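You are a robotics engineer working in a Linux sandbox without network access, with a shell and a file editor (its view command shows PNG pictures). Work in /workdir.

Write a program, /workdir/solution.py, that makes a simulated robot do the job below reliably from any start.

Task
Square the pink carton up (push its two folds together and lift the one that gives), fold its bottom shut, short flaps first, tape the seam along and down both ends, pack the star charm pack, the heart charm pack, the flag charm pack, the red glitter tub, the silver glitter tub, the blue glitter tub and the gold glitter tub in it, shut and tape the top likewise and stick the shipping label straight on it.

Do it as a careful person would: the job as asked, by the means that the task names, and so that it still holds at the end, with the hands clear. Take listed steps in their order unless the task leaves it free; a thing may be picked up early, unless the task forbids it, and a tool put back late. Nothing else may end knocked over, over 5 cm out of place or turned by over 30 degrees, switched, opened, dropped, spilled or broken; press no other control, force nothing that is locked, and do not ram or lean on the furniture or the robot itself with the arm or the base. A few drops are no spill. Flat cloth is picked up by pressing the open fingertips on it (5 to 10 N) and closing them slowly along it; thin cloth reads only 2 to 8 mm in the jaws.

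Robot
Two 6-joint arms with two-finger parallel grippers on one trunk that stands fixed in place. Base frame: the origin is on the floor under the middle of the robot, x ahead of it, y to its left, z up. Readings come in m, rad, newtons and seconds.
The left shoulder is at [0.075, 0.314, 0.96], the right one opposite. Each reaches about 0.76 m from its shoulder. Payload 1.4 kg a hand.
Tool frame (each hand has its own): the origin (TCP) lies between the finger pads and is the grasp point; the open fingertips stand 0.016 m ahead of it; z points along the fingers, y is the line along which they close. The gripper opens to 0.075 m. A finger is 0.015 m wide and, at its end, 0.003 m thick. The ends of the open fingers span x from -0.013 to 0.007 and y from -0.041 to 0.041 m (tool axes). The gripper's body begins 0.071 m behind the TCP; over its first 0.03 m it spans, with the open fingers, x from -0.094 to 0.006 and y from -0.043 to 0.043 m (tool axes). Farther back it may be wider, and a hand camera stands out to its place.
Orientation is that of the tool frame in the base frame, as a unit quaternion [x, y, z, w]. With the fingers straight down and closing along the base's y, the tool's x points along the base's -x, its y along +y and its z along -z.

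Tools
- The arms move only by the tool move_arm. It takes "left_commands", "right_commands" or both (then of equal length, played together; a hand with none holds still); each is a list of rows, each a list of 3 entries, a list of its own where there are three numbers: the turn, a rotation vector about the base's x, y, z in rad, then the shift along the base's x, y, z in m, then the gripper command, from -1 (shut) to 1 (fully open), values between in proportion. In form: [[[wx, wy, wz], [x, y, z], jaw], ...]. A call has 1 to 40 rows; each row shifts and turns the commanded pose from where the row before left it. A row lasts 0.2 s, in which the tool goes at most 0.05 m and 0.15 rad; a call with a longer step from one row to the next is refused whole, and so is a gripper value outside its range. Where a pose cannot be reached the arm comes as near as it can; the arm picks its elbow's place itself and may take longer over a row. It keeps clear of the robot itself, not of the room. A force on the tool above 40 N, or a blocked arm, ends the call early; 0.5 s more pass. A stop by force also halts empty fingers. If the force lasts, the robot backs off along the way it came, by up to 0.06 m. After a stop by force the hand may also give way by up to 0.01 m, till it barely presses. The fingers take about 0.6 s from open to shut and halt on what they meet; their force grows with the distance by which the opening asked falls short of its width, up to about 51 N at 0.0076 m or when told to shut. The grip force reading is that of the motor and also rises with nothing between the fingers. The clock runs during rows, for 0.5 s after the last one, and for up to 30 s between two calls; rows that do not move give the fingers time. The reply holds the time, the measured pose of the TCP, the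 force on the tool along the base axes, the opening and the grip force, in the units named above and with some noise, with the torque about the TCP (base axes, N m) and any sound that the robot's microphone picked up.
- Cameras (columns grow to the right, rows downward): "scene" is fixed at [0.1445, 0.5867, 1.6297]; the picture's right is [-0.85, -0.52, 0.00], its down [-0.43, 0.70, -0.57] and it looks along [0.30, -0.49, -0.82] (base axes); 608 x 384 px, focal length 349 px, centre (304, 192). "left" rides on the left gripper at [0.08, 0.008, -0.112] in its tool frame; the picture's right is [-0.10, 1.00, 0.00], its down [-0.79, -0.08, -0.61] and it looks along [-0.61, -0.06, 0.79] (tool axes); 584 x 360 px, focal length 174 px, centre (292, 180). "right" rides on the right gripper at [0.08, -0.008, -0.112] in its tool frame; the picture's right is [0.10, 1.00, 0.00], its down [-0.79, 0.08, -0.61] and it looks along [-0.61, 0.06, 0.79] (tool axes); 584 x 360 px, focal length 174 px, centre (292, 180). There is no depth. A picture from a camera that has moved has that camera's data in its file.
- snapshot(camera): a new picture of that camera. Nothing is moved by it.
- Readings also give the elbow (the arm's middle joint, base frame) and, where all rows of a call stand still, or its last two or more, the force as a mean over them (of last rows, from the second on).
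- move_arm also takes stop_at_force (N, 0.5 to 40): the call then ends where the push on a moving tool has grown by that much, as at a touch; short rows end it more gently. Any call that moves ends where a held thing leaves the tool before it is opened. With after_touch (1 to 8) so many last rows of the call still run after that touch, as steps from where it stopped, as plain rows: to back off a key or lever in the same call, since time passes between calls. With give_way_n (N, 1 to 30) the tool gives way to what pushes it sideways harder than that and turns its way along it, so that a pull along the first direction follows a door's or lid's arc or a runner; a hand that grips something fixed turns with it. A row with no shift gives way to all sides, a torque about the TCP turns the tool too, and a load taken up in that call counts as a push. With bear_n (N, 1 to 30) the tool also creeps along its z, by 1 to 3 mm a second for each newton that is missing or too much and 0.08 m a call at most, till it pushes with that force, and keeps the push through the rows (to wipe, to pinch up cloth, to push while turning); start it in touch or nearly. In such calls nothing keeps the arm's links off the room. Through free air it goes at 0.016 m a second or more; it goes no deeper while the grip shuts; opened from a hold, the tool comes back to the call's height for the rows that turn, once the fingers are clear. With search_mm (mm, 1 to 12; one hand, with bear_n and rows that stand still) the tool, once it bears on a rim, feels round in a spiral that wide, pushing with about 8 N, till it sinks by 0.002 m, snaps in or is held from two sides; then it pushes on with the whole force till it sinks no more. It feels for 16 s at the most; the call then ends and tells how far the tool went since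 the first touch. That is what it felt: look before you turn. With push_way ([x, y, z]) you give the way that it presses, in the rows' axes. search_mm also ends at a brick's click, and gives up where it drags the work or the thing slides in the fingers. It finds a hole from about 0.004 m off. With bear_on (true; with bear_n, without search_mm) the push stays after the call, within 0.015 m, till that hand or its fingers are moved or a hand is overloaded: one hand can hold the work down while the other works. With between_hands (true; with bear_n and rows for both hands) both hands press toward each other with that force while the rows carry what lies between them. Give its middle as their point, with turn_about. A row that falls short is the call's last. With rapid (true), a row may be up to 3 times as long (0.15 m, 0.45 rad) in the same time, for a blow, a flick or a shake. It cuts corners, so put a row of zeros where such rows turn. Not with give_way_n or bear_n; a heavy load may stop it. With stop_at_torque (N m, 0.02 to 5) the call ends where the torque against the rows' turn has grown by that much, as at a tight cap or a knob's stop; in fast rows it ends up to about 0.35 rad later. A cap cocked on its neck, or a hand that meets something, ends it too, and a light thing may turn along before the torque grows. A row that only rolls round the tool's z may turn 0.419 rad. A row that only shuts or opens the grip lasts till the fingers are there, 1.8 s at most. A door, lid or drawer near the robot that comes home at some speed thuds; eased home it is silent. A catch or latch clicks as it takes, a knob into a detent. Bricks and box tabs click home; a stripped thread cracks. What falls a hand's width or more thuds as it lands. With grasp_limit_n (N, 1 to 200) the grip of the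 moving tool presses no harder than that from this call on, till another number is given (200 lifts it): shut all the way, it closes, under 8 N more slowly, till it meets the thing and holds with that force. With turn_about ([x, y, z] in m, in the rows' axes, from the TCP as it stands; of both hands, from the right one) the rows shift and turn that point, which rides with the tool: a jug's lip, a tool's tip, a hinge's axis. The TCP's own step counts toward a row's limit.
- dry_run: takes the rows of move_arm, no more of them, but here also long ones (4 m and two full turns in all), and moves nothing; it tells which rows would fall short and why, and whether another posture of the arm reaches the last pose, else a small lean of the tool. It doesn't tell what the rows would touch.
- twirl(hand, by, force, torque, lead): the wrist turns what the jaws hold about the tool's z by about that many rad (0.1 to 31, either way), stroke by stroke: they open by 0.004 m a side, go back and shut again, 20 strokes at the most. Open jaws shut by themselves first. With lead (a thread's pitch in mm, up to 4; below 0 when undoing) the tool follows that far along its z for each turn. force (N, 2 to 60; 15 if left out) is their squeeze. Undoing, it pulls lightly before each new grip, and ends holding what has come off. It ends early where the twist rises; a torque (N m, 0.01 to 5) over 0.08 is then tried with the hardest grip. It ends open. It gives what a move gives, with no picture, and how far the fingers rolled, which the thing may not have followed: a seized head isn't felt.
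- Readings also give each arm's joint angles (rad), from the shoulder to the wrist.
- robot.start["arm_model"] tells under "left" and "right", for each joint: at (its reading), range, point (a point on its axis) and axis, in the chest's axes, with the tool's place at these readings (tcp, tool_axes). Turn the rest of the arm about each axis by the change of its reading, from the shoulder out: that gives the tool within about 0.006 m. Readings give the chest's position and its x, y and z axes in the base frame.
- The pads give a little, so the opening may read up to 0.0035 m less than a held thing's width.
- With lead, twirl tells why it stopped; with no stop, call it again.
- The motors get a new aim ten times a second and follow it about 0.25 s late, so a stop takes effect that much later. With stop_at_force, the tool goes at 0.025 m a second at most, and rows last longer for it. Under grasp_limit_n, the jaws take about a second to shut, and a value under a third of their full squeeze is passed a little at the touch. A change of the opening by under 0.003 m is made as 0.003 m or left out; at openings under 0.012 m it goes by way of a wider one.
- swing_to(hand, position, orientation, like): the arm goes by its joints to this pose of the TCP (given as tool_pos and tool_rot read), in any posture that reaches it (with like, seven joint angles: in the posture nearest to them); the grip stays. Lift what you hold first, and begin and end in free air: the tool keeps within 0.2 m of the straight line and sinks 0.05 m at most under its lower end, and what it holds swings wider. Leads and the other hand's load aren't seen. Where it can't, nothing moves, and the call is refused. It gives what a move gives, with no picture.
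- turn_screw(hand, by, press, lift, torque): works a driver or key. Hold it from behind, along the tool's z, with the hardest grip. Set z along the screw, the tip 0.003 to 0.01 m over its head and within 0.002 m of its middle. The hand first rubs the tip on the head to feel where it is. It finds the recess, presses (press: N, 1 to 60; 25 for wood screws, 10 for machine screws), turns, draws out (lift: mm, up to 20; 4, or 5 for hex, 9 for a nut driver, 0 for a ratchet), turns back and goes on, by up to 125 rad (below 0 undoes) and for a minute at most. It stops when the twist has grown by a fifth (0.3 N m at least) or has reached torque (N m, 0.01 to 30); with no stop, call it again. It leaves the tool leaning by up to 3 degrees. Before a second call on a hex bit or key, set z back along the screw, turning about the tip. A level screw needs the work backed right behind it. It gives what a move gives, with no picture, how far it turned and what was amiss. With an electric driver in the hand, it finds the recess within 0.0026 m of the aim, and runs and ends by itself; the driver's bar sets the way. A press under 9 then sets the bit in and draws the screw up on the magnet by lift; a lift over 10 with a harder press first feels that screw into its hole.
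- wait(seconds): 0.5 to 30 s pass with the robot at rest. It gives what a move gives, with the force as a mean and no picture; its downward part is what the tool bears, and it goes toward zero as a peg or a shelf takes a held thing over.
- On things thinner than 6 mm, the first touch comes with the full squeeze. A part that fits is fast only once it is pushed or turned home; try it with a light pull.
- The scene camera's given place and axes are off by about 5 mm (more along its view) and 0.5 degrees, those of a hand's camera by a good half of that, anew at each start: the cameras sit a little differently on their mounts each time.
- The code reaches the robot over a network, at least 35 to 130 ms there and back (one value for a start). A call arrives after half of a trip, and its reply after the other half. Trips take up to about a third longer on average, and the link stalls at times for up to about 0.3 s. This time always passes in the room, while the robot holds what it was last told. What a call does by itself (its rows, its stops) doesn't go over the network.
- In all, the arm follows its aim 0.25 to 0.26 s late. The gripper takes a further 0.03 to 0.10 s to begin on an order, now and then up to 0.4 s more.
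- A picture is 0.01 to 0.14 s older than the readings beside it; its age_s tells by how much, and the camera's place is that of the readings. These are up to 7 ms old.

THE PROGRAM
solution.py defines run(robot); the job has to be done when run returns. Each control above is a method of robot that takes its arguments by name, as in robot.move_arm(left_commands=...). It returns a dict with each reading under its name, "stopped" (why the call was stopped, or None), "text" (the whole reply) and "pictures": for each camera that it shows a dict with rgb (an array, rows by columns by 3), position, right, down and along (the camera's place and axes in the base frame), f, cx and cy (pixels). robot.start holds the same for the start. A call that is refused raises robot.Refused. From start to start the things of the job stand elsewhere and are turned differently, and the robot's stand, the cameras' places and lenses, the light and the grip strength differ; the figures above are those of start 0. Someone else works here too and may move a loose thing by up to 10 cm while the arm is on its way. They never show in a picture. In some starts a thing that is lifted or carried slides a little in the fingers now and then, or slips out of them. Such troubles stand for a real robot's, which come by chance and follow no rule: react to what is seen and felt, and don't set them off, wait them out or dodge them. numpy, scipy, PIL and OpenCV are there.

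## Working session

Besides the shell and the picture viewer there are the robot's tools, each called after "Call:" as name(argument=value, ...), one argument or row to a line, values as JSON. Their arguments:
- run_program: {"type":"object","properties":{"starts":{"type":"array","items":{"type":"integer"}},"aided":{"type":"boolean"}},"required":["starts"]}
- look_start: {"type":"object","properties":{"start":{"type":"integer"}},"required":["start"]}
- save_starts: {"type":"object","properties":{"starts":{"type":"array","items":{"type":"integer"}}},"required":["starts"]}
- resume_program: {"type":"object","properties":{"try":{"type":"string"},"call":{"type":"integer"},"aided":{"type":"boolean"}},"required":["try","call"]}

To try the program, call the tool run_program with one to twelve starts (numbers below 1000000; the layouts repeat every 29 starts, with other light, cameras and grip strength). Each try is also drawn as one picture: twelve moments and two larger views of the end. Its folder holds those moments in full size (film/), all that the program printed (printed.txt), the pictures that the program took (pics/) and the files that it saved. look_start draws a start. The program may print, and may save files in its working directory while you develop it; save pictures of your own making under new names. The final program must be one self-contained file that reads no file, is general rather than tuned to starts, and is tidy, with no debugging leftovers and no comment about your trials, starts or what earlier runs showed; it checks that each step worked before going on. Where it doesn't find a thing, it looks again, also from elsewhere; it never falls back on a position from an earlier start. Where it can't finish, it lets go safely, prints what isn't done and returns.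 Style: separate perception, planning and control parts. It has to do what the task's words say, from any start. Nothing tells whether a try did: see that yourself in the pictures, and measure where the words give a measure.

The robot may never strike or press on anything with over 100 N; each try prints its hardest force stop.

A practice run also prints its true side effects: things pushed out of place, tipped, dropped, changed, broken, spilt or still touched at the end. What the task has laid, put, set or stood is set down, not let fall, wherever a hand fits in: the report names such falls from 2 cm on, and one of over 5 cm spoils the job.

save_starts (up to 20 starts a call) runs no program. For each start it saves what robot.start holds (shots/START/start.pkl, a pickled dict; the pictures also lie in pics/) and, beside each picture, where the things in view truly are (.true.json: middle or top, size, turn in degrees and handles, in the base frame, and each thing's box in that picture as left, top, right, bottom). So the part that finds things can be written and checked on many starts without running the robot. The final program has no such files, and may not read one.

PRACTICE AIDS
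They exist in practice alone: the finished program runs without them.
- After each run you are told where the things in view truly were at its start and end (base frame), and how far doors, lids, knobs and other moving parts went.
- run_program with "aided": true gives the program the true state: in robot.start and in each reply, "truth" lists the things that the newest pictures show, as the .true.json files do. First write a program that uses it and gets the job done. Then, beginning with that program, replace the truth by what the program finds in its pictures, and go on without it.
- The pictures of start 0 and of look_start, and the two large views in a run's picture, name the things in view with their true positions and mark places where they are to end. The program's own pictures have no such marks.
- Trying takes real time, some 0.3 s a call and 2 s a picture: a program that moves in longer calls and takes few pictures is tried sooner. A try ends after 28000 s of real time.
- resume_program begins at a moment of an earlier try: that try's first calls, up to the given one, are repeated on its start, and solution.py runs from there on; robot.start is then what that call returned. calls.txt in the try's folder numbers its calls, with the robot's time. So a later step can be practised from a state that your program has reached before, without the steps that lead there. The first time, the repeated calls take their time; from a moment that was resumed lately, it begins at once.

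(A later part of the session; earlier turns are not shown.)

Call:
run_program(
  starts=[15,23,11,24,21,5,18,3,9,0,14,26],
  aided=true,
)

```text
start 15: the program ran to its end; ended at 173 s after 114 calls; force stops 0; side effects: none; picture: runs/062_start15/film.png
truly, at the start (base frame, m): pink carton middle [0.444, -0.24, 0.742], turned -88.0 degrees; star charm pack middle [0.513, 0.076, 0.753], turned 114.0 degrees; pink carton inside top [0.399, -0.241, 0.818], turned -88.0 degrees; heart charm pack middle [0.407, -0.071, 0.753], turned -123.0 degrees; flag charm pack middle [0.388, 0.041, 0.753], turned -167.0 degrees; red glitter tub middle [0.561, -0.004, 0.758], turned 148.0 degrees; silver glitter tub middle [0.6, 0.116, 0.758], turned -47.0 degrees; blue glitter tub middle [0.385, 0.121, 0.758], turned 19.0 degrees; gold glitter tub middle [0.467, 0.003, 0.758], turned 99.0 degrees; shipping label middle [0.691, 0.058, 0.815], turned -104.0 degrees; pink carton left bottom flap middle [0.358, -0.208, 0.748], turned to 0.0 degrees (shut 90.0, open 0.0); ball of twine middle [0.5, 0.25, 0.775], turned 40.0 degrees; pink carton front bottom flap middle [0.355, -0.243, 0.742], turned to 0.0 degrees (shut 90.0, open 0.0); pink carton left wall middle [0.443, -0.205, 0.748], turned to 2.0 degrees (shut 90.0, open 0.0); pink carton back bottom flap middle [0.36, -0.393, 0.751], turned to 0.0 degrees (shut 90.0, open 0.0); pink carton left top flap middle [0.527, -0.202, 0.748], turned to 0.0 degrees (shut 90.0, open 0.0)
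truly, at the end (base frame, m): pink carton inside top [0.399, -0.241, 0.818], turned -88.0 degrees; heart charm pack middle [0.407, -0.071, 0.753], turned -123.0 degrees; flag charm pack middle [0.388, 0.041, 0.753], turned -167.0 degrees; red glitter tub middle [0.561, -0.004, 0.758], turned 148.0 degrees; silver glitter tub middle [0.6, 0.116, 0.758], turned -47.0 degrees; blue glitter tub middle [0.385, 0.121, 0.758], turned 19.0 degrees; gold glitter tub middle [0.467, 0.003, 0.758], turned 99.0 degrees; shipping label middle [0.691, 0.058, 0.815], turned -104.0 degrees; pink carton left bottom flap middle [0.358, -0.208, 0.748], turned to 0.0 degrees (shut 90.0, open 0.0); pink carton front bottom flap middle [0.355, -0.243, 0.742], turned to 0.0 degrees (shut 90.0, open 0.0); pink carton left wall middle [0.443, -0.205, 0.748], turned to 2.0 degrees (shut 90.0, open 0.0); pink carton left top flap middle [0.527, -0.202, 0.748], turned to 0.0 degrees (shut 90.0, open 0.0); pink carton back wall middle [0.449, -0.39, 0.751], turned to 178.0 degrees (shut 90.0, open 0.0); pink carton front top flap middle [0.533, -0.237, 0.742], turned to 0.0 degrees (shut 90.0, open 0.0); pink carton back bottom flap middle [0.36, -0.393, 0.751], turned to 0.0 degrees (shut 90.0, open 0.0); pink carton back top flap middle [0.538, -0.387, 0.751], turned to 0.0 degrees (shut 90.0, open 0.0)
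truly, parts that move: pink carton left bottom flap turns from 90 (shut) to 0 (open) degrees: 0 at the start, 0 to 0 on the way, 0 at the end; pink carton front bottom flap turns from 90 (shut) to 0 (open) degrees: 0 at the start, 0 to 0 on the way, 0 at the end; pink carton left wall turns from 90 (shut) to 0 (open) degrees: 2 at the start, 2 to 2 on the way, 2 at the end; pink carton back bottom flap turns from 90 (shut) to 0 (open) degrees: 0 at the start, 0 to 0 on the way, 0 at the end; pink carton left top flap turns from 90 (shut) to 0 (open) degrees: 0 at the start, 0 to 0 on the way, 0 at the end; pink carton right bottom flap turns from 90 (shut) to 0 (open) degrees: -0 at the start, -0 to -0 on the way, -0 at the end; pink carton back wall turns from 90 (shut) to 0 (open) degrees: 178 at the start, 178 to 178 on the way, 178 at the end; pink carton right wall turns from 90 (shut) to 0 (open) degrees: 2 at the start, 2 to 2 on the way, 2 at the end
                                                                                                                                                                                                                                                                                                                                                                                                                                                                                                                                                                                                                                                                                                                                                                                                                                                                                                                                                                                                                                                                                                                                                                                                                                                                                                                                                                                                                                                                                  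                                                                                                                                                                                                                                                                                                                                                                                                                                                                                                                                                                                                                                                                                                                                                                                                                                                                                                                                                                                                                                                                                                                .

start 23: the program ran to its end; ended at 171 s after 114 calls; force stops 0; side effects: none; picture: runs/062_start23/film.png
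truly, at the start (base frame, m): pink carton middle [0.528, -0.268, 0.742], turned -86.0 degrees; star charm pack middle [0.479, -0.019, 0.753], turned -6.0 degrees; pink carton inside top [0.483, -0.271, 0.818], turned -86.0 degrees; heart charm pack middle [0.518, 0.147, 0.753], turned -83.0 degrees; flag charm pack middle [0.576, -0.036, 0.753], turned 52.0 degrees; red glitter tub middle [0.42, 0.046, 0.758], turned 178.0 degrees; silver glitter tub middle [0.401, 0.179, 0.758], turned 171.0 degrees; blue glitter tub middle [0.706, 0.114, 0.758], turned 48.0 degrees; gold glitter tub middle [0.592, 0.168, 0.758], turned 105.0 degrees; shipping label middle [0.681, -0.002, 0.815], turned -94.0 degrees; pink carton left bottom flap middle [0.44, -0.239, 0.748], turned to 0.0 degrees (shut 90.0, open 0.0); pink carton front bottom flap middle [0.439, -0.274, 0.742], turned to 0.0 degrees (shut 90.0, open 0.0); ball of twine middle [0.5, 0.25, 0.775], turned 40.0 degrees; pink carton left wall middle [0.525, -0.233, 0.748], turned to 2.0 degrees (shut 90.0, open 0.0); pink carton back bottom flap middle [0.449, -0.424, 0.751], turned to 0.0 degrees (shut 90.0, open 0.0); pink carton left top flap middle [0.61, -0.228, 0.748], turned to 0.0 degrees (shut 90.0, open 0.0)
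truly, at the end (base frame, m): pink carton middle [0.529, -0.267, 0.742], turned -86.0 degrees; pink carton inside top [0.484, -0.269, 0.818], turned -86.0 degrees; heart charm pack middle [0.518, 0.147, 0.753], turned -83.0 degrees; flag charm pack middle [0.576, -0.036, 0.753], turned 52.0 degrees; blue glitter tub middle [0.706, 0.114, 0.758], turned 48.0 degrees; gold glitter tub middle [0.592, 0.168, 0.758], turned 105.0 degrees; shipping label middle [0.681, -0.002, 0.815], turned -94.0 degrees; pink carton left bottom flap middle [0.442, -0.237, 0.748], turned to 0.0 degrees (shut 90.0, open 0.0); pink carton front bottom flap middle [0.44, -0.272, 0.742], turned to 0.0 degrees (shut 90.0, open 0.0); pink carton left wall middle [0.527, -0.232, 0.748], turned to 2.0 degrees (shut 90.0, open 0.0); pink carton left top flap middle [0.611, -0.226, 0.748], turned to 0.0 degrees (shut 90.0, open 0.0); pink carton front top flap middle [0.617, -0.261, 0.742], turned to -0.0 degrees (shut 90.0, open 0.0); pink carton back bottom flap middle [0.449, -0.422, 0.751], turned to 0.5 degrees (shut 90.0, open 0.0); pink carton back wall middle [0.538, -0.416, 0.751], turned to 178.0 degrees (shut 90.0, open 0.0); pink carton back top flap middle [0.627, -0.411, 0.751], turned to 0.0 degrees (shut 90.0, open 0.0); carton leaflet middle [0.77, -0.325, 0.887], turned -90.0 degrees
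truly, parts that move: pink carton left bottom flap turns from 90 (shut) to 0 (open) degrees: 0 at the start, 0 to 0 on the way, 0 at the end; pink carton front bottom flap turns from 90 (shut) to 0 (open) degrees: 0 at the start, 0 to 0 on the way, 0 at the end; pink carton left wall turns from 90 (shut) to 0 (open) degrees: 2 at the start, 2 to 2 on the way, 2 at the end; pink carton back bottom flap turns from 90 (shut) to 0 (open) degrees: 0 at the start, 0 to 0.5 on the way, 0.5 at the end; pink carton left top flap turns from 90 (shut) to 0 (open) degrees: 0 at the start, 0 to 0 on the way, 0 at the end; pink carton back wall turns from 90 (shut) to 0 (open) degrees: 178 at the start, 178 to 178 on the way, 178 at the end; pink carton front top flap turns from 90 (shut) to 0 (open) degrees: 0 at the start, 0 to 0 on the way, -0 at the end; pink carton back top flap turns from 90 (shut) to 0 (open) degrees: 0 at the start, 0 to 0 on the way, 0 at the end
                                                                                                                                                                                                                                                                                                                                                                                                                                                                                                                                                                                                                                                                                                                                                                                                                                                                                                                                                                                                                                                                                                                                                                                                                                                                                                                                                                                                                                                                                 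                                                                                                                                                                                                                                                                                                                                                                                                                                                                                                                                                                                                                                                                                                                                                                                                                                                                                                                                                                                                                                                                                                                 .

start 11: the program ran to its end; ended at 169 s after 114 calls; force stops 0; side effects: none; picture: runs/062_start11/film.png
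truly, at the start (base frame, m): pink carton middle [0.477, -0.186, 0.742], turned -86.0 degrees; star charm pack middle [0.442, 0.076, 0.753], turned -90.0 degrees; pink carton inside top [0.433, -0.19, 0.818], turned -86.0 degrees; heart charm pack middle [0.506, 0.158, 0.753], turned 60.0 degrees; flag charm pack middle [0.519, 0.045, 0.753], turned -28.0 degrees; red glitter tub middle [0.351, 0.063, 0.758], turned -52.0 degrees; silver glitter tub middle [0.613, 0.154, 0.758], turned -170.0 degrees; blue glitter tub middle [0.389, 0.187, 0.758], turned -135.0 degrees; gold glitter tub middle [0.407, -0.012, 0.758], turned -59.0 degrees; shipping label middle [0.627, 0.01, 0.815], turned -66.0 degrees; pink carton left bottom flap middle [0.39, -0.158, 0.748], turned to 0.0 degrees (shut 90.0, open 0.0); pink carton front bottom flap middle [0.389, -0.193, 0.742], turned to 0.0 degrees (shut 90.0, open 0.0); pink carton left wall middle [0.475, -0.151, 0.748], turned to 2.0 degrees (shut 90.0, open 0.0); ball of twine middle [0.45, 0.3, 0.775], turned 40.0 degrees; pink carton back bottom flap middle [0.4, -0.342, 0.751], turned to 0.0 degrees (shut 90.0, open 0.0); pink carton left top flap middle [0.559, -0.145, 0.748], turned to 0.0 degrees (shut 90.0, open 0.0)
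truly, at the end (base frame, m): star charm pack middle [0.442, 0.076, 0.753], turned -90.0 degrees; pink carton inside top [0.433, -0.19, 0.818], turned -86.0 degrees; heart charm pack middle [0.506, 0.158, 0.753], turned 60.0 degrees; flag charm pack middle [0.519, 0.045, 0.753], turned -28.0 degrees; red glitter tub middle [0.351, 0.063, 0.758], turned -52.0 degrees; silver glitter tub middle [0.613, 0.154, 0.758], turned -170.0 degrees; blue glitter tub middle [0.389, 0.187, 0.758], turned -135.0 degrees; gold glitter tub middle [0.407, -0.012, 0.758], turned -59.0 degrees; shipping label middle [0.627, 0.01, 0.815], turned -66.0 degrees; pink carton left bottom flap middle [0.39, -0.158, 0.748], turned to 0.0 degrees (shut 90.0, open 0.0); pink carton left wall middle [0.475, -0.151, 0.748], turned to 2.0 degrees (shut 90.0, open 0.0); pink carton front bottom flap middle [0.389, -0.193, 0.742], turned to 0.0 degrees (shut 90.0, open 0.0); pink carton left top flap middle [0.559, -0.145, 0.748], turned to 0.0 degrees (shut 90.0, open 0.0); pink carton back wall middle [0.489, -0.336, 0.751], turned to 178.0 degrees (shut 90.0, open 0.0); pink carton back bottom flap middle [0.4, -0.342, 0.751], turned to 0.0 degrees (shut 90.0, open 0.0); pink carton front top flap middle [0.566, -0.179, 0.742], turned to 0.0 degrees (shut 90.0, open 0.0)
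truly, parts that move: pink carton left bottom flap turns from 90 (shut) to 0 (open) degrees: 0 at the start, 0 to 0 on the way, 0 at the end; pink carton front bottom flap turns from 90 (shut) to 0 (open) degrees: 0 at the start, 0 to 0 on the way, 0 at the end; pink carton left wall turns from 90 (shut) to 0 (open) degrees: 2 at the start, 2 to 2 on the way, 2 at the end; pink carton back bottom flap turns from 90 (shut) to 0 (open) degrees: 0 at the start, 0 to 0 on the way, 0 at the end; pink carton left top flap turns from 90 (shut) to 0 (open) degrees: 0 at the start, 0 to 0 on the way, 0 at the end; pink carton right bottom flap turns from 90 (shut) to 0 (open) degrees: -0 at the start, -0 to -0 on the way, -0 at the end; pink carton back wall turns from 90 (shut) to 0 (open) degrees: 178 at the start, 178 to 178 on the way, 178 at the end; pink carton back top flap turns from 90 (shut) to 0 (open) degrees: 0 at the start, 0 to 0 on the way, 0 at the end
                                                                                                                                                                                                                                                                                                                                                                                                                                                                                                                                                                                                                                                                                                                                                                                                                                                                                                                                                                                                                                                                                                                                                                                                                                                                                                                                                                                                                                                                               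                                                                                                                                                                                                                                                                                                                                                                                                                                                                                                                                                                                                                                                                                                                                                                                                                                                                                                                                                                                                                                                                                                                   .

start 24: the program ran to its end; ended at 217 s after 144 calls; force stops 0; side effects: none; picture: runs/062_start24/film.png
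truly, at the start (base frame, m): pink carton middle [0.503, -0.235, 0.742], turned -92.0 degrees; star charm pack middle [0.467, -0.068, 0.753], turned 126.0 degrees; pink carton inside top [0.459, -0.233, 0.818], turned -92.0 degrees; heart charm pack middle [0.664, 0.197, 0.753], turned -180.0 degrees; flag charm pack middle [0.689, -0.104, 0.753], turned -167.0 degrees; red glitter tub middle [0.474, 0.106, 0.758], turned 125.0 degrees; silver glitter tub middle [0.51, 0.004, 0.758], turned 83.0 degrees; blue glitter tub middle [0.566, 0.092, 0.758], turned 156.0 degrees; gold glitter tub middle [0.618, 0.008, 0.758], turned -111.0 degrees; shipping label middle [0.723, 0.02, 0.815], turned -90.0 degrees; pink carton left bottom flap middle [0.419, -0.197, 0.748], turned to 0.0 degrees (shut 90.0, open 0.0); pink carton front bottom flap middle [0.414, -0.232, 0.742], turned to 0.0 degrees (shut 90.0, open 0.0); pink carton left wall middle [0.504, -0.2, 0.748], turned to 2.0 degrees (shut 90.0, open 0.0); ball of twine middle [0.55, 0.25, 0.775], turned 40.0 degrees; pink carton back bottom flap middle [0.409, -0.382, 0.751], turned to 0.0 degrees (shut 90.0, open 0.0); pink carton left top flap middle [0.589, -0.203, 0.748], turned to 0.0 degrees (shut 90.0, open 0.0)
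truly, at the end (base frame, m): pink carton middle [0.503, -0.235, 0.742], turned -92.0 degrees; pink carton inside top [0.459, -0.233, 0.818], turned -92.0 degrees; heart charm pack middle [0.664, 0.197, 0.753], turned -180.0 degrees; flag charm pack middle [0.689, -0.104, 0.753], turned -167.0 degrees; gold glitter tub middle [0.618, 0.008, 0.758], turned -111.0 degrees; shipping label middle [0.723, 0.02, 0.815], turned -90.0 degrees; pink carton left bottom flap middle [0.419, -0.197, 0.748], turned to 0.0 degrees (shut 90.0, open 0.0); pink carton front bottom flap middle [0.414, -0.232, 0.742], turned to 0.0 degrees (shut 90.0, open 0.0); pink carton left wall middle [0.504, -0.2, 0.748], turned to 2.0 degrees (shut 90.0, open 0.0); pink carton left top flap middle [0.589, -0.203, 0.748], turned to 0.0 degrees (shut 90.0, open 0.0); pink carton back bottom flap middle [0.409, -0.382, 0.751], turned to 0.0 degrees (shut 90.0, open 0.0); pink carton back wall middle [0.498, -0.385, 0.751], turned to 178.0 degrees (shut 90.0, open 0.0); pink carton front top flap middle [0.592, -0.238, 0.742], turned to 0.0 degrees (shut 90.0, open 0.0); pink carton right wall middle [0.497, -0.42, 0.744], turned to 2.0 degrees (shut 90.0, open 0.0); pink carton back top flap middle [0.587, -0.388, 0.751], turned to 0.0 degrees (shut 90.0, open 0.0); carton leaflet middle [0.813, -0.329, 0.887], turned -91.0 degrees
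truly, parts that move: pink carton left bottom flap turns from 90 (shut) to 0 (open) degrees: 0 at the start, 0 to 0 on the way, 0 at the end; pink carton front bottom flap turns from 90 (shut) to 0 (open) degrees: 0 at the start, 0 to 0 on the way, 0 at the end; pink carton left wall turns from 90 (shut) to 0 (open) degrees: 2 at the start, 2 to 2 on the way, 2 at the end; pink carton back bottom flap turns from 90 (shut) to 0 (open) degrees: 0 at the start, 0 to 0 on the way, 0 at the end; pink carton left top flap turns from 90 (shut) to 0 (open) degrees: 0 at the start, 0 to 0 on the way, 0 at the end; pink carton back wall turns from 90 (shut) to 0 (open) degrees: 178 at the start, 178 to 178 on the way, 178 at the end; pink carton right wall turns from 90 (shut) to 0 (open) degrees: 2 at the start, 2 to 2 on the way, 2 at the end; pink carton front top flap turns from 90 (shut) to 0 (open) degrees: 0 at the start, 0 to 0 on the way, 0 at the end
                                                                                                                                                                                                                                                                                                                                                                                                                                                                                                                                                                                                                                                                                                                                                                                                                                                                                                                                                                                                                                                                                                                                                                                                                                                                                                                                                                                                                                                                                         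                                                                                                                                                                                                                                                                                                                                                                                                                                                                                                                                                                                                                                                                                                                                                                                                                                                                                                                                                                                                                                                                                                         .

start 21: the program ran to its end; ended at 178 s after 114 calls; force stops 0; side effects: none; picture: runs/062_start21/film.png
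truly, at the start (base frame, m): pink carton middle [0.494, -0.222, 0.742], turned -84.0 degrees; star charm pack middle [0.555, 0.092, 0.753], turned -170.0 degrees; pink carton inside top [0.45, -0.227, 0.818], turned -84.0 degrees; heart charm pack middle [0.447, 0.185, 0.753], turned 92.0 degrees; flag charm pack middle [0.645, 0.196, 0.753], turned -161.0 degrees; red glitter tub middle [0.563, -0.052, 0.758], turned 58.0 degrees; silver glitter tub middle [0.449, 0.033, 0.758], turned 130.0 degrees; blue glitter tub middle [0.532, 0.162, 0.758], turned -114.0 degrees; gold glitter tub middle [0.437, -0.048, 0.758], turned 106.0 degrees; shipping label middle [0.721, 0.043, 0.815], turned -101.0 degrees; pink carton left bottom flap middle [0.406, -0.197, 0.748], turned to 0.0 degrees (shut 90.0, open 0.0); pink carton front bottom flap middle [0.406, -0.232, 0.742], turned to 0.0 degrees (shut 90.0, open 0.0); pink carton left wall middle [0.49, -0.187, 0.748], turned to 2.0 degrees (shut 90.0, open 0.0); ball of twine middle [0.55, 0.3, 0.775], turned 40.0 degrees; pink carton left top flap middle [0.575, -0.178, 0.748], turned to 0.0 degrees (shut 90.0, open 0.0); pink carton back bottom flap middle [0.423, -0.381, 0.751], turned to 0.0 degrees (shut 90.0, open 0.0)
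truly, at the end (base frame, m): star charm pack middle [0.555, 0.092, 0.753], turned -170.0 degrees; pink carton inside top [0.45, -0.227, 0.818], turned -84.0 degrees; heart charm pack middle [0.447, 0.185, 0.753], turned 92.0 degrees; flag charm pack middle [0.645, 0.196, 0.753], turned -161.0 degrees; red glitter tub middle [0.563, -0.052, 0.758], turned 58.0 degrees; silver glitter tub middle [0.449, 0.033, 0.758], turned 130.0 degrees; blue glitter tub middle [0.532, 0.162, 0.758], turned -114.0 degrees; gold glitter tub middle [0.437, -0.048, 0.758], turned 106.0 degrees; shipping label middle [0.721, 0.043, 0.815], turned -101.0 degrees; pink carton left bottom flap middle [0.406, -0.197, 0.748], turned to 0.0 degrees (shut 90.0, open 0.0); pink carton left wall middle [0.49, -0.187, 0.748], turned to 2.0 degrees (shut 90.0, open 0.0); pink carton front bottom flap middle [0.406, -0.232, 0.742], turned to -0.0 degrees (shut 90.0, open 0.0); pink carton left top flap middle [0.575, -0.178, 0.748], turned to 0.0 degrees (shut 90.0, open 0.0); pink carton back bottom flap middle [0.422, -0.381, 0.751], turned to 0.0 degrees (shut 90.0, open 0.0); pink carton front top flap middle [0.582, -0.212, 0.742], turned to -0.0 degrees (shut 90.0, open 0.0); pink carton back wall middle [0.511, -0.371, 0.751], turned to 178.0 degrees (shut 90.0, open 0.0)
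truly, parts that move: pink carton left bottom flap turns from 90 (shut) to 0 (open) degrees: 0 at the start, 0 to 0 on the way, 0 at the end; pink carton front bottom flap turns from 90 (shut) to 0 (open) degrees: 0 at the start, 0 to 0 on the way, -0 at the end; pink carton left wall turns from 90 (shut) to 0 (open) degrees: 2 at the start, 2 to 2 on the way, 2 at the end; pink carton left top flap turns from 90 (shut) to 0 (open) degrees: 0 at the start, 0 to 0 on the way, 0 at the end; pink carton back bottom flap turns from 90 (shut) to 0 (open) degrees: 0 at the start, 0 to 0 on the way, 0 at the end; pink carton back wall turns from 90 (shut) to 0 (open) degrees: 178 at the start, 178 to 178 on the way, 178 at the end; pink carton back top flap turns from 90 (shut) to 0 (open) degrees: 0 at the start, 0 to 0.4 on the way, 0.4 at the end; pink carton front top flap turns from 90 (shut) to 0 (open) degrees: 0 at the start, 0 to 0 on the way, -0 at the end
                                                                                                                                                                                                                                                                                                                                                                                                                                                                                                                                                                                                                                                                                                                                                                                                                                                                                                                                                                                                                                                                                                                                                                                                                                                                                                                                                                                                                                                                                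                                                                                                                                                                                                                                                                                                                                                                                                                                                                                                                                                                                                                                                                                                                                                                                                                                                                                                                                                                                                                                                                                                                  .

start 5: the program ran to its end; ended at 168 s after 114 calls; force stops 0; side effects: packing pot was pushed out of place; picture: runs/062_start5/film.png
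truly, at the start (base frame, m): pink carton middle [0.504, -0.208, 0.742], turned -79.0 degrees; star charm pack middle [0.403, 0.083, 0.753], turned 178.0 degrees; pink carton inside top [0.46, -0.217, 0.818], turned -79.0 degrees; heart charm pack middle [0.559, 0.085, 0.753], turned 1.0 degrees; flag charm pack middle [0.511, -0.04, 0.753], turned 170.0 degrees; red glitter tub middle [0.41, -0.017, 0.758], turned 84.0 degrees; silver glitter tub middle [0.593, 0.221, 0.758], turned -98.0 degrees; blue glitter tub middle [0.493, 0.18, 0.758], turned -136.0 degrees; gold glitter tub middle [0.362, -0.082, 0.758], turned -26.0 degrees; shipping label middle [0.683, 0.137, 0.815], turned -102.0 degrees; pink carton left bottom flap middle [0.414, -0.191, 0.748], turned to 0.0 degrees (shut 90.0, open 0.0); pink carton front bottom flap middle [0.417, -0.226, 0.742], turned to 0.0 degrees (shut 90.0, open 0.0); pink carton left wall middle [0.497, -0.174, 0.748], turned to 2.0 degrees (shut 90.0, open 0.0); pink carton left top flap middle [0.58, -0.157, 0.748], turned to 0.0 degrees (shut 90.0, open 0.0); pink carton back bottom flap middle [0.446, -0.373, 0.751], turned to 0.0 degrees (shut 90.0, open 0.0); pink carton front top flap middle [0.591, -0.191, 0.742], turned to 0.0 degrees (shut 90.0, open 0.0)
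truly, at the end (base frame, m): pink carton inside top [0.446, -0.216, 0.822], turned -70.0 degrees; heart charm pack middle [0.559, 0.085, 0.753], turned 1.0 degrees; flag charm pack middle [0.511, -0.039, 0.753], turned 170.0 degrees; silver glitter tub middle [0.593, 0.221, 0.758], turned -98.0 degrees; gold glitter tub middle [0.362, -0.082, 0.758], turned -26.0 degrees; shipping label middle [0.683, 0.137, 0.815], turned -102.0 degrees; pink carton left wall middle [0.475, -0.165, 0.753], turned to 2.0 degrees (shut 90.0, open 0.0); pink carton left bottom flap middle [0.395, -0.194, 0.753], turned to -0.0 degrees (shut 90.0, open 0.0); pink carton front bottom flap middle [0.403, -0.228, 0.746], turned to 0.0 degrees (shut 90.0, open 0.0); pink carton left top flap middle [0.555, -0.136, 0.753], turned to 0.0 degrees (shut 90.0, open 0.0); pink carton front top flap middle [0.57, -0.168, 0.746], turned to 0.0 degrees (shut 90.0, open 0.0); blue tape gun middle [0.488, -0.434, 0.775], turned 22.0 degrees; pink carton back bottom flap middle [0.454, -0.369, 0.749], turned to 0.4 degrees (shut 90.0, open 0.0); pink carton back wall middle [0.538, -0.339, 0.749], turned to 178.0 degrees (shut 90.0, open 0.0); pink carton back top flap middle [0.621, -0.309, 0.749], turned to 0.4 degrees (shut 90.0, open 0.0); carton leaflet middle [0.78, -0.279, 0.887], turned -87.0 degrees
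truly, parts that move: pink carton left bottom flap turns from 90 (shut) to 0 (open) degrees: 0 at the start, 0 to 0 on the way, -0 at the end; pink carton front bottom flap turns from 90 (shut) to 0 (open) degrees: 0 at the start, 0 to 0 on the way, 0 at the end; pink carton left wall turns from 90 (shut) to 0 (open) degrees: 2 at the start, 2 to 2 on the way, 2 at the end; pink carton left top flap turns from 90 (shut) to 0 (open) degrees: 0 at the start, 0 to 0 on the way, 0 at the end; pink carton back bottom flap turns from 90 (shut) to 0 (open) degrees: 0 at the start, 0 to 0.4 on the way, 0.4 at the end; pink carton front top flap turns from 90 (shut) to 0 (open) degrees: 0 at the start, 0 to 0 on the way, 0 at the end; pink carton back wall turns from 90 (shut) to 0 (open) degrees: 178 at the start, 178 to 178 on the way, 178 at the end; pink carton back top flap turns from 90 (shut) to 0 (open) degrees: 0 at the start, 0 to 0.4 on the way, 0.4 at the end
                                                                                                                                                                                                                                                                                                                                                                                                                                                                                                                                                                                                                                                                                                                                                                                                                                                                                                                                                                                                                                                                                                                                                                                                                                                                                                                                                                                                                                                                             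                                                                                                                                                                                                                                                                                                                                                                                                                                                                                                                                                                                                                                                                                                                                                                                                                                                                                                                                                                                                                                                                                                                     .

start 18: the program ran to its end; ended at 222 s after 137 calls; force stops 0; side effects: parcel gun is still touched; picture: runs/062_start18/film.png
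truly, at the start (base frame, m): pink carton middle [0.405, -0.112, 0.742], turned -87.0 degrees; star charm pack middle [0.525, 0.22, 0.753], turned -68.0 degrees; pink carton inside top [0.36, -0.115, 0.818], turned -87.0 degrees; heart charm pack middle [0.604, 0.268, 0.753], turned -3.0 degrees; flag charm pack middle [0.523, 0.114, 0.753], turned -113.0 degrees; red glitter tub middle [0.372, 0.06, 0.758], turned -109.0 degrees; silver glitter tub middle [0.337, 0.155, 0.758], turned -97.0 degrees; blue glitter tub middle [0.434, 0.19, 0.758], turned 41.0 degrees; gold glitter tub middle [0.445, 0.117, 0.758], turned -51.0 degrees; shipping label middle [0.642, 0.135, 0.815], turned -107.0 degrees; pink carton left bottom flap middle [0.318, -0.082, 0.748], turned to 0.0 degrees (shut 90.0, open 0.0); pink carton front bottom flap middle [0.316, -0.117, 0.742], turned to 0.0 degrees (shut 90.0, open 0.0); pink carton left wall middle [0.403, -0.077, 0.748], turned to 2.0 degrees (shut 90.0, open 0.0); pink carton left top flap middle [0.487, -0.072, 0.748], turned to 0.0 degrees (shut 90.0, open 0.0); pink carton back bottom flap middle [0.325, -0.267, 0.751], turned to 0.0 degrees (shut 90.0, open 0.0); pink carton front top flap middle [0.493, -0.107, 0.742], turned to 0.0 degrees (shut 90.0, open 0.0)
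truly, at the end (base frame, m): star charm pack middle [0.525, 0.22, 0.753], turned -68.0 degrees; pink carton inside top [0.36, -0.115, 0.818], turned -87.0 degrees; heart charm pack middle [0.604, 0.268, 0.753], turned -3.0 degrees; flag charm pack middle [0.523, 0.114, 0.753], turned -113.0 degrees; red glitter tub middle [0.372, 0.06, 0.758], turned -109.0 degrees; silver glitter tub middle [0.337, 0.155, 0.758], turned -97.0 degrees; blue glitter tub middle [0.434, 0.19, 0.758], turned 41.0 degrees; gold glitter tub middle [0.445, 0.117, 0.758], turned -51.0 degrees; shipping label middle [0.642, 0.135, 0.815], turned -107.0 degrees; blue tape gun middle [0.4, -0.599, 0.798], turned 36.0 degrees; pen pot middle [0.44, -0.695, 0.789], turned 0.0 degrees; pink carton left bottom flap middle [0.318, -0.082, 0.748], turned to 0.0 degrees (shut 90.0, open 0.0); pink carton left wall middle [0.403, -0.077, 0.748], turned to 2.0 degrees (shut 90.0, open 0.0); pink carton front bottom flap middle [0.316, -0.117, 0.742], turned to 0.0 degrees (shut 90.0, open 0.0); pink carton left top flap middle [0.487, -0.072, 0.748], turned to 0.0 degrees (shut 90.0, open 0.0); pink carton front top flap middle [0.493, -0.107, 0.742], turned to 0.0 degrees (shut 90.0, open 0.0)
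truly, parts that move: pink carton left bottom flap turns from 90 (shut) to 0 (open) degrees: 0 at the start, 0 to 0 on the way, 0 at the end; pink carton front bottom flap turns from 90 (shut) to 0 (open) degrees: 0 at the start, 0 to 0 on the way, 0 at the end; pink carton left wall turns from 90 (shut) to 0 (open) degrees: 2 at the start, 2 to 2 on the way, 2 at the end; pink carton left top flap turns from 90 (shut) to 0 (open) degrees: 0 at the start, 0 to 0 on the way, 0 at the end; pink carton back bottom flap turns from 90 (shut) to 0 (open) degrees: 0 at the start, 0 to 0 on the way, 0 at the end; pink carton front top flap turns from 90 (shut) to 0 (open) degrees: 0 at the start, 0 to 0 on the way, 0 at the end; pink carton back wall turns from 90 (shut) to 0 (open) degrees: 178 at the start, 178 to 178 on the way, 178 at the end; pink carton back top flap turns from 90 (shut) to 0 (open) degrees: 0 at the start, 0 to 0 on the way, 0 at the end
                                                                                                                                                                                                                                                                                                                                                                                                                                                                                                                                                                                                                                                                                                                                                                                                                                                                                                                                                                                                                                                                                                                                                                                                                                                                                                                                                                                                                                                                                      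                                                                                                                                                                                                                                                                                                                                                                                                                                                                                                                                                                                                                                                                                                                                                                                                                                                                                                                                                                                                                                                                                                            .

start 3: the program ran to its end; ended at 179 s after 114 calls; force stops 0; side effects: none; picture: runs/062_start3/film.png
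truly, at the start (base frame, m): pink carton middle [0.437, -0.142, 0.742], turned -91.0 degrees; star charm pack middle [0.386, 0.156, 0.753], turned 154.0 degrees; pink carton inside top [0.392, -0.141, 0.818], turned -91.0 degrees; heart charm pack middle [0.475, 0.167, 0.753], turned 110.0 degrees; flag charm pack middle [0.457, 0.022, 0.753], turned -96.0 degrees; red glitter tub middle [0.328, 0.073, 0.758], turned 121.0 degrees; silver glitter tub middle [0.393, 0.069, 0.758], turned -94.0 degrees; blue glitter tub middle [0.375, 0.259, 0.758], turned 176.0 degrees; gold glitter tub middle [0.306, 0.175, 0.758], turned -124.0 degrees; shipping label middle [0.554, 0.112, 0.815], turned -88.0 degrees; pink carton left bottom flap middle [0.353, -0.105, 0.748], turned to 0.0 degrees (shut 90.0, open 0.0); pink carton front bottom flap middle [0.348, -0.14, 0.742], turned to 0.0 degrees (shut 90.0, open 0.0); pink carton left wall middle [0.438, -0.107, 0.748], turned to 2.0 degrees (shut 90.0, open 0.0); pink carton back bottom flap middle [0.345, -0.29, 0.751], turned to 0.0 degrees (shut 90.0, open 0.0); pink carton back wall middle [0.433, -0.292, 0.751], turned to 178.0 degrees (shut 90.0, open 0.0); pink carton left top flap middle [0.523, -0.109, 0.748], turned to 0.0 degrees (shut 90.0, open 0.0)
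truly, at the end (base frame, m): star charm pack middle [0.386, 0.156, 0.753], turned 154.0 degrees; pink carton inside top [0.392, -0.141, 0.819], turned -91.0 degrees; heart charm pack middle [0.475, 0.167, 0.753], turned 110.0 degrees; flag charm pack middle [0.457, 0.022, 0.753], turned -96.0 degrees; blue glitter tub middle [0.375, 0.259, 0.758], turned 176.0 degrees; shipping label middle [0.554, 0.112, 0.815], turned -88.0 degrees; pink carton left bottom flap middle [0.353, -0.104, 0.749], turned to 0.1 degrees (shut 90.0, open 0.0); pink carton front bottom flap middle [0.348, -0.139, 0.742], turned to 0.0 degrees (shut 90.0, open 0.0); pink carton left wall middle [0.438, -0.106, 0.749], turned to 2.0 degrees (shut 90.0, open 0.0); pink carton left top flap middle [0.523, -0.108, 0.749], turned to 0.2 degrees (shut 90.0, open 0.0); pink carton back wall middle [0.433, -0.291, 0.751], turned to 178.0 degrees (shut 90.0, open 0.0); pink carton front top flap middle [0.526, -0.144, 0.742], turned to 0.0 degrees (shut 90.0, open 0.0); pink carton back top flap middle [0.522, -0.293, 0.75], turned to 0.5 degrees (shut 90.0, open 0.0); pink carton back bottom flap middle [0.345, -0.289, 0.751], turned to 0.0 degrees (shut 90.0, open 0.0); blue tape gun middle [0.473, -0.468, 0.769], turned -132.0 degrees; carton leaflet middle [0.645, -0.2, 0.887], turned -95.0 degrees
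truly, parts that move: pink carton left bottom flap turns from 90 (shut) to 0 (open) degrees: 0 at the start, 0 to 0.1 on the way, 0.1 at the end; pink carton front bottom flap turns from 90 (shut) to 0 (open) degrees: 0 at the start, 0 to 0 on the way, 0 at the end; pink carton left wall turns from 90 (shut) to 0 (open) degrees: 2 at the start, 2 to 2 on the way, 2 at the end; pink carton back bottom flap turns from 90 (shut) to 0 (open) degrees: 0 at the start, 0 to 0 on the way, 0 at the end; pink carton back wall turns from 90 (shut) to 0 (open) degrees: 178 at the start, 178 to 178 on the way, 178 at the end; pink carton left top flap turns from 90 (shut) to 0 (open) degrees: 0 at the start, 0 to 0.2 on the way, 0.2 at the end; pink carton back top flap turns from 90 (shut) to 0 (open) degrees: 0 at the start, 0 to 0.5 on the way, 0.5 at the end; pink carton front top flap turns from 90 (shut) to 0 (open) degrees: 0 at the start, 0 to 0 on the way, 0 at the end
                                                                                                                                                                                                                                                                                                                                                                                                                                                                                                                                                                                                                                                                                                                                                                                                                                                                                                                                                                                                                                                                                                                                                                                                                                                                                                                                                                                                                                                                          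                                                                                                                                                                                                                                                                                                                                                                                                                                                                                                                                                                                                                                                                                                                                                                                                                                                                                                                                                                                                                                                                                                                        .

start 9: the program ran to its end; ended at 167 s after 114 calls; force stops 0; side effects: none; picture: runs/062_start9/film.png
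truly, at the start (base frame, m): pink carton middle [0.495, -0.134, 0.742], turned -87.0 degrees; star charm pack middle [0.41, 0.022, 0.753], turned 94.0 degrees; pink carton inside top [0.45, -0.136, 0.818], turned -87.0 degrees; heart charm pack middle [0.57, 0.234, 0.753], turned -142.0 degrees; flag charm pack middle [0.549, 0.045, 0.753], turned 98.0 degrees; red glitter tub middle [0.565, 0.123, 0.758], turned -38.0 degrees; silver glitter tub middle [0.457, 0.229, 0.758], turned -145.0 degrees; blue glitter tub middle [0.371, 0.196, 0.758], turned -102.0 degrees; gold glitter tub middle [0.399, 0.103, 0.758], turned -121.0 degrees; shipping label middle [0.647, 0.134, 0.815], turned -93.0 degrees; pink carton left bottom flap middle [0.408, -0.103, 0.748], turned to 0.0 degrees (shut 90.0, open 0.0); ball of twine middle [0.45, 0.35, 0.775], turned 40.0 degrees; pink carton front bottom flap middle [0.406, -0.138, 0.742], turned to 0.0 degrees (shut 90.0, open 0.0); pink carton left wall middle [0.493, -0.099, 0.748], turned to 2.0 degrees (shut 90.0, open 0.0); pink carton back bottom flap middle [0.413, -0.288, 0.751], turned to 0.0 degrees (shut 90.0, open 0.0); pink carton left top flap middle [0.578, -0.094, 0.748], turned to 0.0 degrees (shut 90.0, open 0.0)
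truly, at the end (base frame, m): star charm pack middle [0.41, 0.022, 0.753], turned 94.0 degrees; pink carton inside top [0.45, -0.139, 0.822], turned -87.0 degrees; heart charm pack middle [0.57, 0.234, 0.753], turned -142.0 degrees; flag charm pack middle [0.549, 0.045, 0.753], turned 98.0 degrees; red glitter tub middle [0.565, 0.123, 0.758], turned -38.0 degrees; silver glitter tub middle [0.457, 0.229, 0.758], turned -145.0 degrees; blue glitter tub middle [0.371, 0.196, 0.758], turned -102.0 degrees; gold glitter tub middle [0.399, 0.103, 0.758], turned -121.0 degrees; shipping label middle [0.647, 0.134, 0.815], turned -93.0 degrees; pink carton left bottom flap middle [0.408, -0.103, 0.753], turned to 0.0 degrees (shut 90.0, open 0.0); blue tape gun middle [0.518, -0.376, 0.835], turned 104.0 degrees; pink carton left wall middle [0.493, -0.099, 0.753], turned to 2.0 degrees (shut 90.0, open 0.0); pink carton front bottom flap middle [0.406, -0.138, 0.746], turned to 0.0 degrees (shut 90.0, open 0.0); pink carton left top flap middle [0.578, -0.095, 0.753], turned to 0.0 degrees (shut 90.0, open 0.0); pink carton front top flap middle [0.583, -0.129, 0.746], turned to -0.0 degrees (shut 90.0, open 0.0); pink carton back bottom flap middle [0.413, -0.288, 0.749], turned to 0.0 degrees (shut 90.0, open 0.0)
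truly, parts that move: pink carton left bottom flap turns from 90 (shut) to 0 (open) degrees: 0 at the start, 0 to 0 on the way, 0 at the end; pink carton front bottom flap turns from 90 (shut) to 0 (open) degrees: 0 at the start, 0 to 0 on the way, 0 at the end; pink carton left wall turns from 90 (shut) to 0 (open) degrees: 2 at the start, 2 to 2 on the way, 2 at the end; pink carton back bottom flap turns from 90 (shut) to 0 (open) degrees: 0 at the start, 0 to 0 on the way, 0 at the end; pink carton left top flap turns from 90 (shut) to 0 (open) degrees: 0 at the start, 0 to 0 on the way, 0 at the end; pink carton back wall turns from 90 (shut) to 0 (open) degrees: 178 at the start, 178 to 178 on the way, 178 at the end; pink carton back top flap turns from 90 (shut) to 0 (open) degrees: 0 at the start, 0 to 0 on the way, 0 at the end; pink carton front top flap turns from 90 (shut) to 0 (open) degrees: 0 at the start, 0 to 0 on the way, -0 at the end
                                                                                                                                                                                                                                                                                                                                                                                                                                                                                                                                                                                                                                                                                                                                                                                                                                                                                                                                                                                                                                                                                                                                                                                                                                                                                                                                                                                                                                                                                     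                                                                                                                                                                                                                                                                                                                                                                                                                                                                                                                                                                                                                                                                                                                                                                                                                                                                                                                                                                                                                                                                                                             .

start 0: the program ran to its end; ended at 224 s after 137 calls; force stops 0; side effects: parcel gun is still touched; picture: runs/062_start0/film.png
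truly, at the start (base frame, m): pink carton middle [0.515, -0.09, 0.742], turned -95.0 degrees; star charm pack middle [0.421, 0.162, 0.753], turned 93.0 degrees; pink carton inside top [0.47, -0.086, 0.818], turned -95.0 degrees; heart charm pack middle [0.429, 0.275, 0.753], turned 112.0 degrees; flag charm pack middle [0.509, 0.08, 0.753], turned -77.0 degrees; red glitter tub middle [0.516, 0.288, 0.758], turned 105.0 degrees; silver glitter tub middle [0.386, 0.087, 0.758], turned -147.0 degrees; blue glitter tub middle [0.54, 0.2, 0.758], turned -71.0 degrees; gold glitter tub middle [0.627, 0.279, 0.758], turned 29.0 degrees; shipping label middle [0.621, 0.141, 0.815], turned -70.0 degrees; pink carton left bottom flap middle [0.433, -0.048, 0.748], turned to 0.0 degrees (shut 90.0, open 0.0); pink carton front bottom flap middle [0.426, -0.083, 0.742], turned to 0.0 degrees (shut 90.0, open 0.0); pink carton back bottom flap middle [0.414, -0.232, 0.751], turned to 0.0 degrees (shut 90.0, open 0.0); ball of twine middle [0.45, 0.4, 0.775], turned 40.0 degrees; pink carton left wall middle [0.518, -0.055, 0.748], turned to 2.0 degrees (shut 90.0, open 0.0); pink carton back wall middle [0.503, -0.239, 0.751], turned to 178.0 degrees (shut 90.0, open 0.0)
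truly, at the end (base frame, m): star charm pack middle [0.421, 0.162, 0.753], turned 93.0 degrees; pink carton inside top [0.47, -0.086, 0.818], turned -95.0 degrees; heart charm pack middle [0.429, 0.275, 0.753], turned 112.0 degrees; flag charm pack middle [0.509, 0.08, 0.753], turned -77.0 degrees; red glitter tub middle [0.516, 0.288, 0.758], turned 105.0 degrees; silver glitter tub middle [0.386, 0.087, 0.758], turned -147.0 degrees; blue glitter tub middle [0.54, 0.2, 0.758], turned -71.0 degrees; gold glitter tub middle [0.627, 0.279, 0.758], turned 29.0 degrees; shipping label middle [0.621, 0.141, 0.815], turned -70.0 degrees; blue tape gun middle [0.361, -0.598, 0.8], turned 35.0 degrees; pen pot middle [0.44, -0.695, 0.789], turned 0.0 degrees; pink carton left bottom flap middle [0.433, -0.048, 0.748], turned to 0.0 degrees (shut 90.0, open 0.0); pink carton front bottom flap middle [0.426, -0.083, 0.742], turned to 0.0 degrees (shut 90.0, open 0.0); pink carton left wall middle [0.518, -0.055, 0.748], turned to 2.0 degrees (shut 90.0, open 0.0); pink carton left top flap middle [0.602, -0.061, 0.748], turned to 0.0 degrees (shut 90.0, open 0.0); pink carton front top flap middle [0.603, -0.097, 0.742], turned to 0.0 degrees (shut 90.0, open 0.0)
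truly, parts that move: pink carton left bottom flap turns from 90 (shut) to 0 (open) degrees: 0 at the start, 0 to 0 on the way, 0 at the end; pink carton front bottom flap turns from 90 (shut) to 0 (open) degrees: 0 at the start, 0 to 0 on the way, 0 at the end; pink carton back bottom flap turns from 90 (shut) to 0 (open) degrees: 0 at the start, 0 to 0 on the way, 0 at the end; pink carton left wall turns from 90 (shut) to 0 (open) degrees: 2 at the start, 2 to 2 on the way, 2 at the end; pink carton back wall turns from 90 (shut) to 0 (open) degrees: 178 at the start, 178 to 178 on the way, 178 at the end; pink carton back top flap turns from 90 (shut) to 0 (open) degrees: 0 at the start, 0 to 0 on the way, 0 at the end; pink carton left top flap turns from 90 (shut) to 0 (open) degrees: 0 at the start, 0 to 0 on the way, 0 at the end; pink carton front top flap turns from 90 (shut) to 0 (open) degrees: 0 at the start, 0 to 0 on the way, 0 at the end
                                                                                                                                                                                                                                                                                                                                                                                                                                                                                                                                                                                                                                                                                                                                                                                                                                                                                                                                                                                                                                                                                                                                                                                                                                                                                                                                                                                                                                                                                      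                                                                                                                                                                                                                                                                                                                                                                                                                                                                                                                                                                                                                                                                                                                                                                                                                                                                                                                                                                                                                                                                                                            .

start 14: the program ran to its end; ended at 186 s after 108 calls; force stops 0; side effects: none; picture: runs/062_start14/film.png
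truly, at the start (base frame, m): pink carton middle [0.548, -0.272, 0.742], turned -103.0 degrees; star charm pack middle [0.614, 0.131, 0.753], turned 144.0 degrees; pink carton inside top [0.504, -0.262, 0.818], turned -103.0 degrees; heart charm pack middle [0.412, 0.081, 0.753], turned 31.0 degrees; flag charm pack middle [0.522, 0.068, 0.753], turned 42.0 degrees; red glitter tub middle [0.423, -0.049, 0.758], turned -1.0 degrees; silver glitter tub middle [0.614, -0.095, 0.758], turned -108.0 degrees; blue glitter tub middle [0.614, 0.002, 0.758], turned -165.0 degrees; gold glitter tub middle [0.497, -0.023, 0.758], turned 2.0 degrees; shipping label middle [0.695, 0.023, 0.815], turned -92.0 degrees; pink carton left bottom flap middle [0.473, -0.218, 0.748], turned to 0.0 degrees (shut 90.0, open 0.0); pink carton front bottom flap middle [0.461, -0.252, 0.742], turned to 0.0 degrees (shut 90.0, open 0.0); pink carton back bottom flap middle [0.426, -0.397, 0.751], turned to 0.0 degrees (shut 90.0, open 0.0); pink carton left wall middle [0.556, -0.238, 0.748], turned to 2.0 degrees (shut 90.0, open 0.0); pink carton right bottom flap middle [0.422, -0.433, 0.744], turned to -0.0 degrees (shut 90.0, open 0.0); pink carton back wall middle [0.513, -0.418, 0.751], turned to 178.0 degrees (shut 90.0, open 0.0)
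truly, at the end (base frame, m): pink carton middle [0.548, -0.272, 0.742], turned -103.0 degrees; pink carton inside top [0.504, -0.262, 0.818], turned -103.0 degrees; heart charm pack middle [0.412, 0.081, 0.753], turned 31.0 degrees; flag charm pack middle [0.522, 0.068, 0.753], turned 42.0 degrees; red glitter tub middle [0.423, -0.049, 0.758], turned -1.0 degrees; silver glitter tub middle [0.614, -0.095, 0.758], turned -108.0 degrees; blue glitter tub middle [0.614, 0.002, 0.758], turned -165.0 degrees; gold glitter tub middle [0.497, -0.023, 0.758], turned 2.0 degrees; shipping label middle [0.695, 0.023, 0.815], turned -92.0 degrees; pink carton left bottom flap middle [0.473, -0.218, 0.748], turned to 0.0 degrees (shut 90.0, open 0.0); pink carton front bottom flap middle [0.461, -0.252, 0.742], turned to 0.0 degrees (shut 90.0, open 0.0); pink carton left wall middle [0.556, -0.238, 0.748], turned to 2.0 degrees (shut 90.0, open 0.0); pink carton back bottom flap middle [0.426, -0.397, 0.751], turned to 0.0 degrees (shut 90.0, open 0.0); pink carton back wall middle [0.513, -0.418, 0.751], turned to 178.0 degrees (shut 90.0, open 0.0); pink carton left top flap middle [0.638, -0.258, 0.748], turned to 0.0 degrees (shut 90.0, open 0.0); pink carton right bottom flap middle [0.422, -0.433, 0.744], turned to -0.0 degrees (shut 90.0, open 0.0)
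truly, parts that move: pink carton left bottom flap turns from 90 (shut) to 0 (open) degrees: 0 at the start, 0 to 0 on the way, 0 at the end; pink carton front bottom flap turns from 90 (shut) to 0 (open) degrees: 0 at the start, 0 to 0 on the way, 0 at the end; pink carton back bottom flap turns from 90 (shut) to 0 (open) degrees: 0 at the start, 0 to 0 on the way, 0 at the end; pink carton left wall turns from 90 (shut) to 0 (open) degrees: 2 at the start, 2 to 2 on the way, 2 at the end; pink carton right bottom flap turns from 90 (shut) to 0 (open) degrees: -0 at the start, -0 to -0 on the way, -0 at the end; pink carton back wall turns from 90 (shut) to 0 (open) degrees: 178 at the start, 178 to 178 on the way, 178 at the end; pink carton right wall turns from 90 (shut) to 0 (open) degrees: 2 at the start, 2 to 2 on the way, 2 at the end; pink carton left top flap turns from 90 (shut) to 0 (open) degrees: 0 at the start, 0 to 0 on the way, 0 at the end
                                                                                                                                                                                                                                                                                                                                                                                                                                                                                                                                                                                                                                                                                                                                                                                                                                                                                                                                                                                                                                                                                                                                                                                                                                                                                                                                                                                                                                                                                  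                                                                                                                                                                                                                                                                                                                                                                                                                                                                                                                                                                                                                                                                                                                                                                                                                                                                                                                                                                                                                                                                                                                .

start 26: the program ran to its end; ended at 231 s after 137 calls; force stops 0; side effects: parcel gun is still touched; picture: runs/062_start26/film.png
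truly, at the start (base frame, m): pink carton middle [0.422, -0.236, 0.742], turned -95.0 degrees; star charm pack middle [0.538, 0.072, 0.753], turned 72.0 degrees; pink carton inside top [0.378, -0.233, 0.818], turned -95.0 degrees; heart charm pack middle [0.342, 0.181, 0.753], turned 33.0 degrees; flag charm pack middle [0.498, -0.05, 0.753], turned -58.0 degrees; red glitter tub middle [0.387, -0.07, 0.758], turned -65.0 degrees; silver glitter tub middle [0.427, 0.143, 0.758], turned 117.0 degrees; blue glitter tub middle [0.426, 0.064, 0.758], turned -142.0 degrees; gold glitter tub middle [0.338, 0.041, 0.758], turned -59.0 degrees; shipping label middle [0.64, 0.049, 0.815], turned -95.0 degrees; pink carton left bottom flap middle [0.34, -0.194, 0.748], turned to 0.0 degrees (shut 90.0, open 0.0); pink carton front bottom flap middle [0.334, -0.229, 0.742], turned to 0.0 degrees (shut 90.0, open 0.0); pink carton left wall middle [0.425, -0.201, 0.748], turned to 2.0 degrees (shut 90.0, open 0.0); pink carton back bottom flap middle [0.321, -0.378, 0.751], turned to 0.0 degrees (shut 90.0, open 0.0); ball of twine middle [0.45, 0.25, 0.775], turned 40.0 degrees; pink carton back wall middle [0.41, -0.386, 0.751], turned to 178.0 degrees (shut 90.0, open 0.0)
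truly, at the end (base frame, m): pink carton middle [0.422, -0.236, 0.742], turned -95.0 degrees; star charm pack middle [0.538, 0.072, 0.753], turned 72.0 degrees; pink carton inside top [0.378, -0.233, 0.818], turned -95.0 degrees; heart charm pack middle [0.342, 0.181, 0.753], turned 33.0 degrees; flag charm pack middle [0.498, -0.05, 0.753], turned -58.0 degrees; red glitter tub middle [0.387, -0.07, 0.758], turned -65.0 degrees; silver glitter tub middle [0.427, 0.143, 0.758], turned 117.0 degrees; blue glitter tub middle [0.426, 0.064, 0.758], turned -142.0 degrees; gold glitter tub middle [0.338, 0.041, 0.758], turned -59.0 degrees; shipping label middle [0.64, 0.049, 0.815], turned -95.0 degrees; blue tape gun middle [0.509, -0.624, 0.796], turned 24.0 degrees; pen pot middle [0.44, -0.845, 0.789], turned 0.0 degrees; pink carton left bottom flap middle [0.34, -0.194, 0.748], turned to 0.0 degrees (shut 90.0, open 0.0); pink carton front bottom flap middle [0.334, -0.229, 0.742], turned to 0.0 degrees (shut 90.0, open 0.0); pink carton left wall middle [0.425, -0.201, 0.748], turned to 2.0 degrees (shut 90.0, open 0.0); pink carton right top flap middle [0.491, -0.428, 0.744], turned to -0.0 degrees (shut 90.0, open 0.0)
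truly, parts that move: pink carton left bottom flap turns from 90 (shut) to 0 (open) degrees: 0 at the start, 0 to 0 on the way, 0 at the end; pink carton front bottom flap turns from 90 (shut) to 0 (open) degrees: 0 at the start, 0 to 0 on the way, 0 at the end; pink carton left wall turns from 90 (shut) to 0 (open) degrees: 2 at the start, 2 to 2 on the way, 2 at the end; pink carton back bottom flap turns from 90 (shut) to 0 (open) degrees: 0 at the start, 0 to 0 on the way, 0 at the end; pink carton back wall turns from 90 (shut) to 0 (open) degrees: 178 at the start, 178 to 178 on the way, 178 at the end; pink carton back top flap turns from 90 (shut) to 0 (open) degrees: 0 at the start, 0 to 0 on the way, 0 at the end; pink carton front top flap turns from 90 (shut) to 0 (open) degrees: 0 at the start, 0 to 0 on the way, 0 at the end; pink carton left top flap turns from 90 (shut) to 0 (open) degrees: 0 at the start, 0 to 0 on the way, 0 at the end
                                                                                                                                                                                                                                                                                                                                                                                                                                                                                                                                                                                                                                                                                                                                                                                                                                                                                                                                                                                                                                                                                                                                                                                                                                                                                                                                                                                                                                                                                      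                                                                                                                                                                                                                                                                                                                                                                                                                                                                                                                                                                                                                                                                                                                                                                                                                                                                                                                                                                                                                                                                                                            .
```

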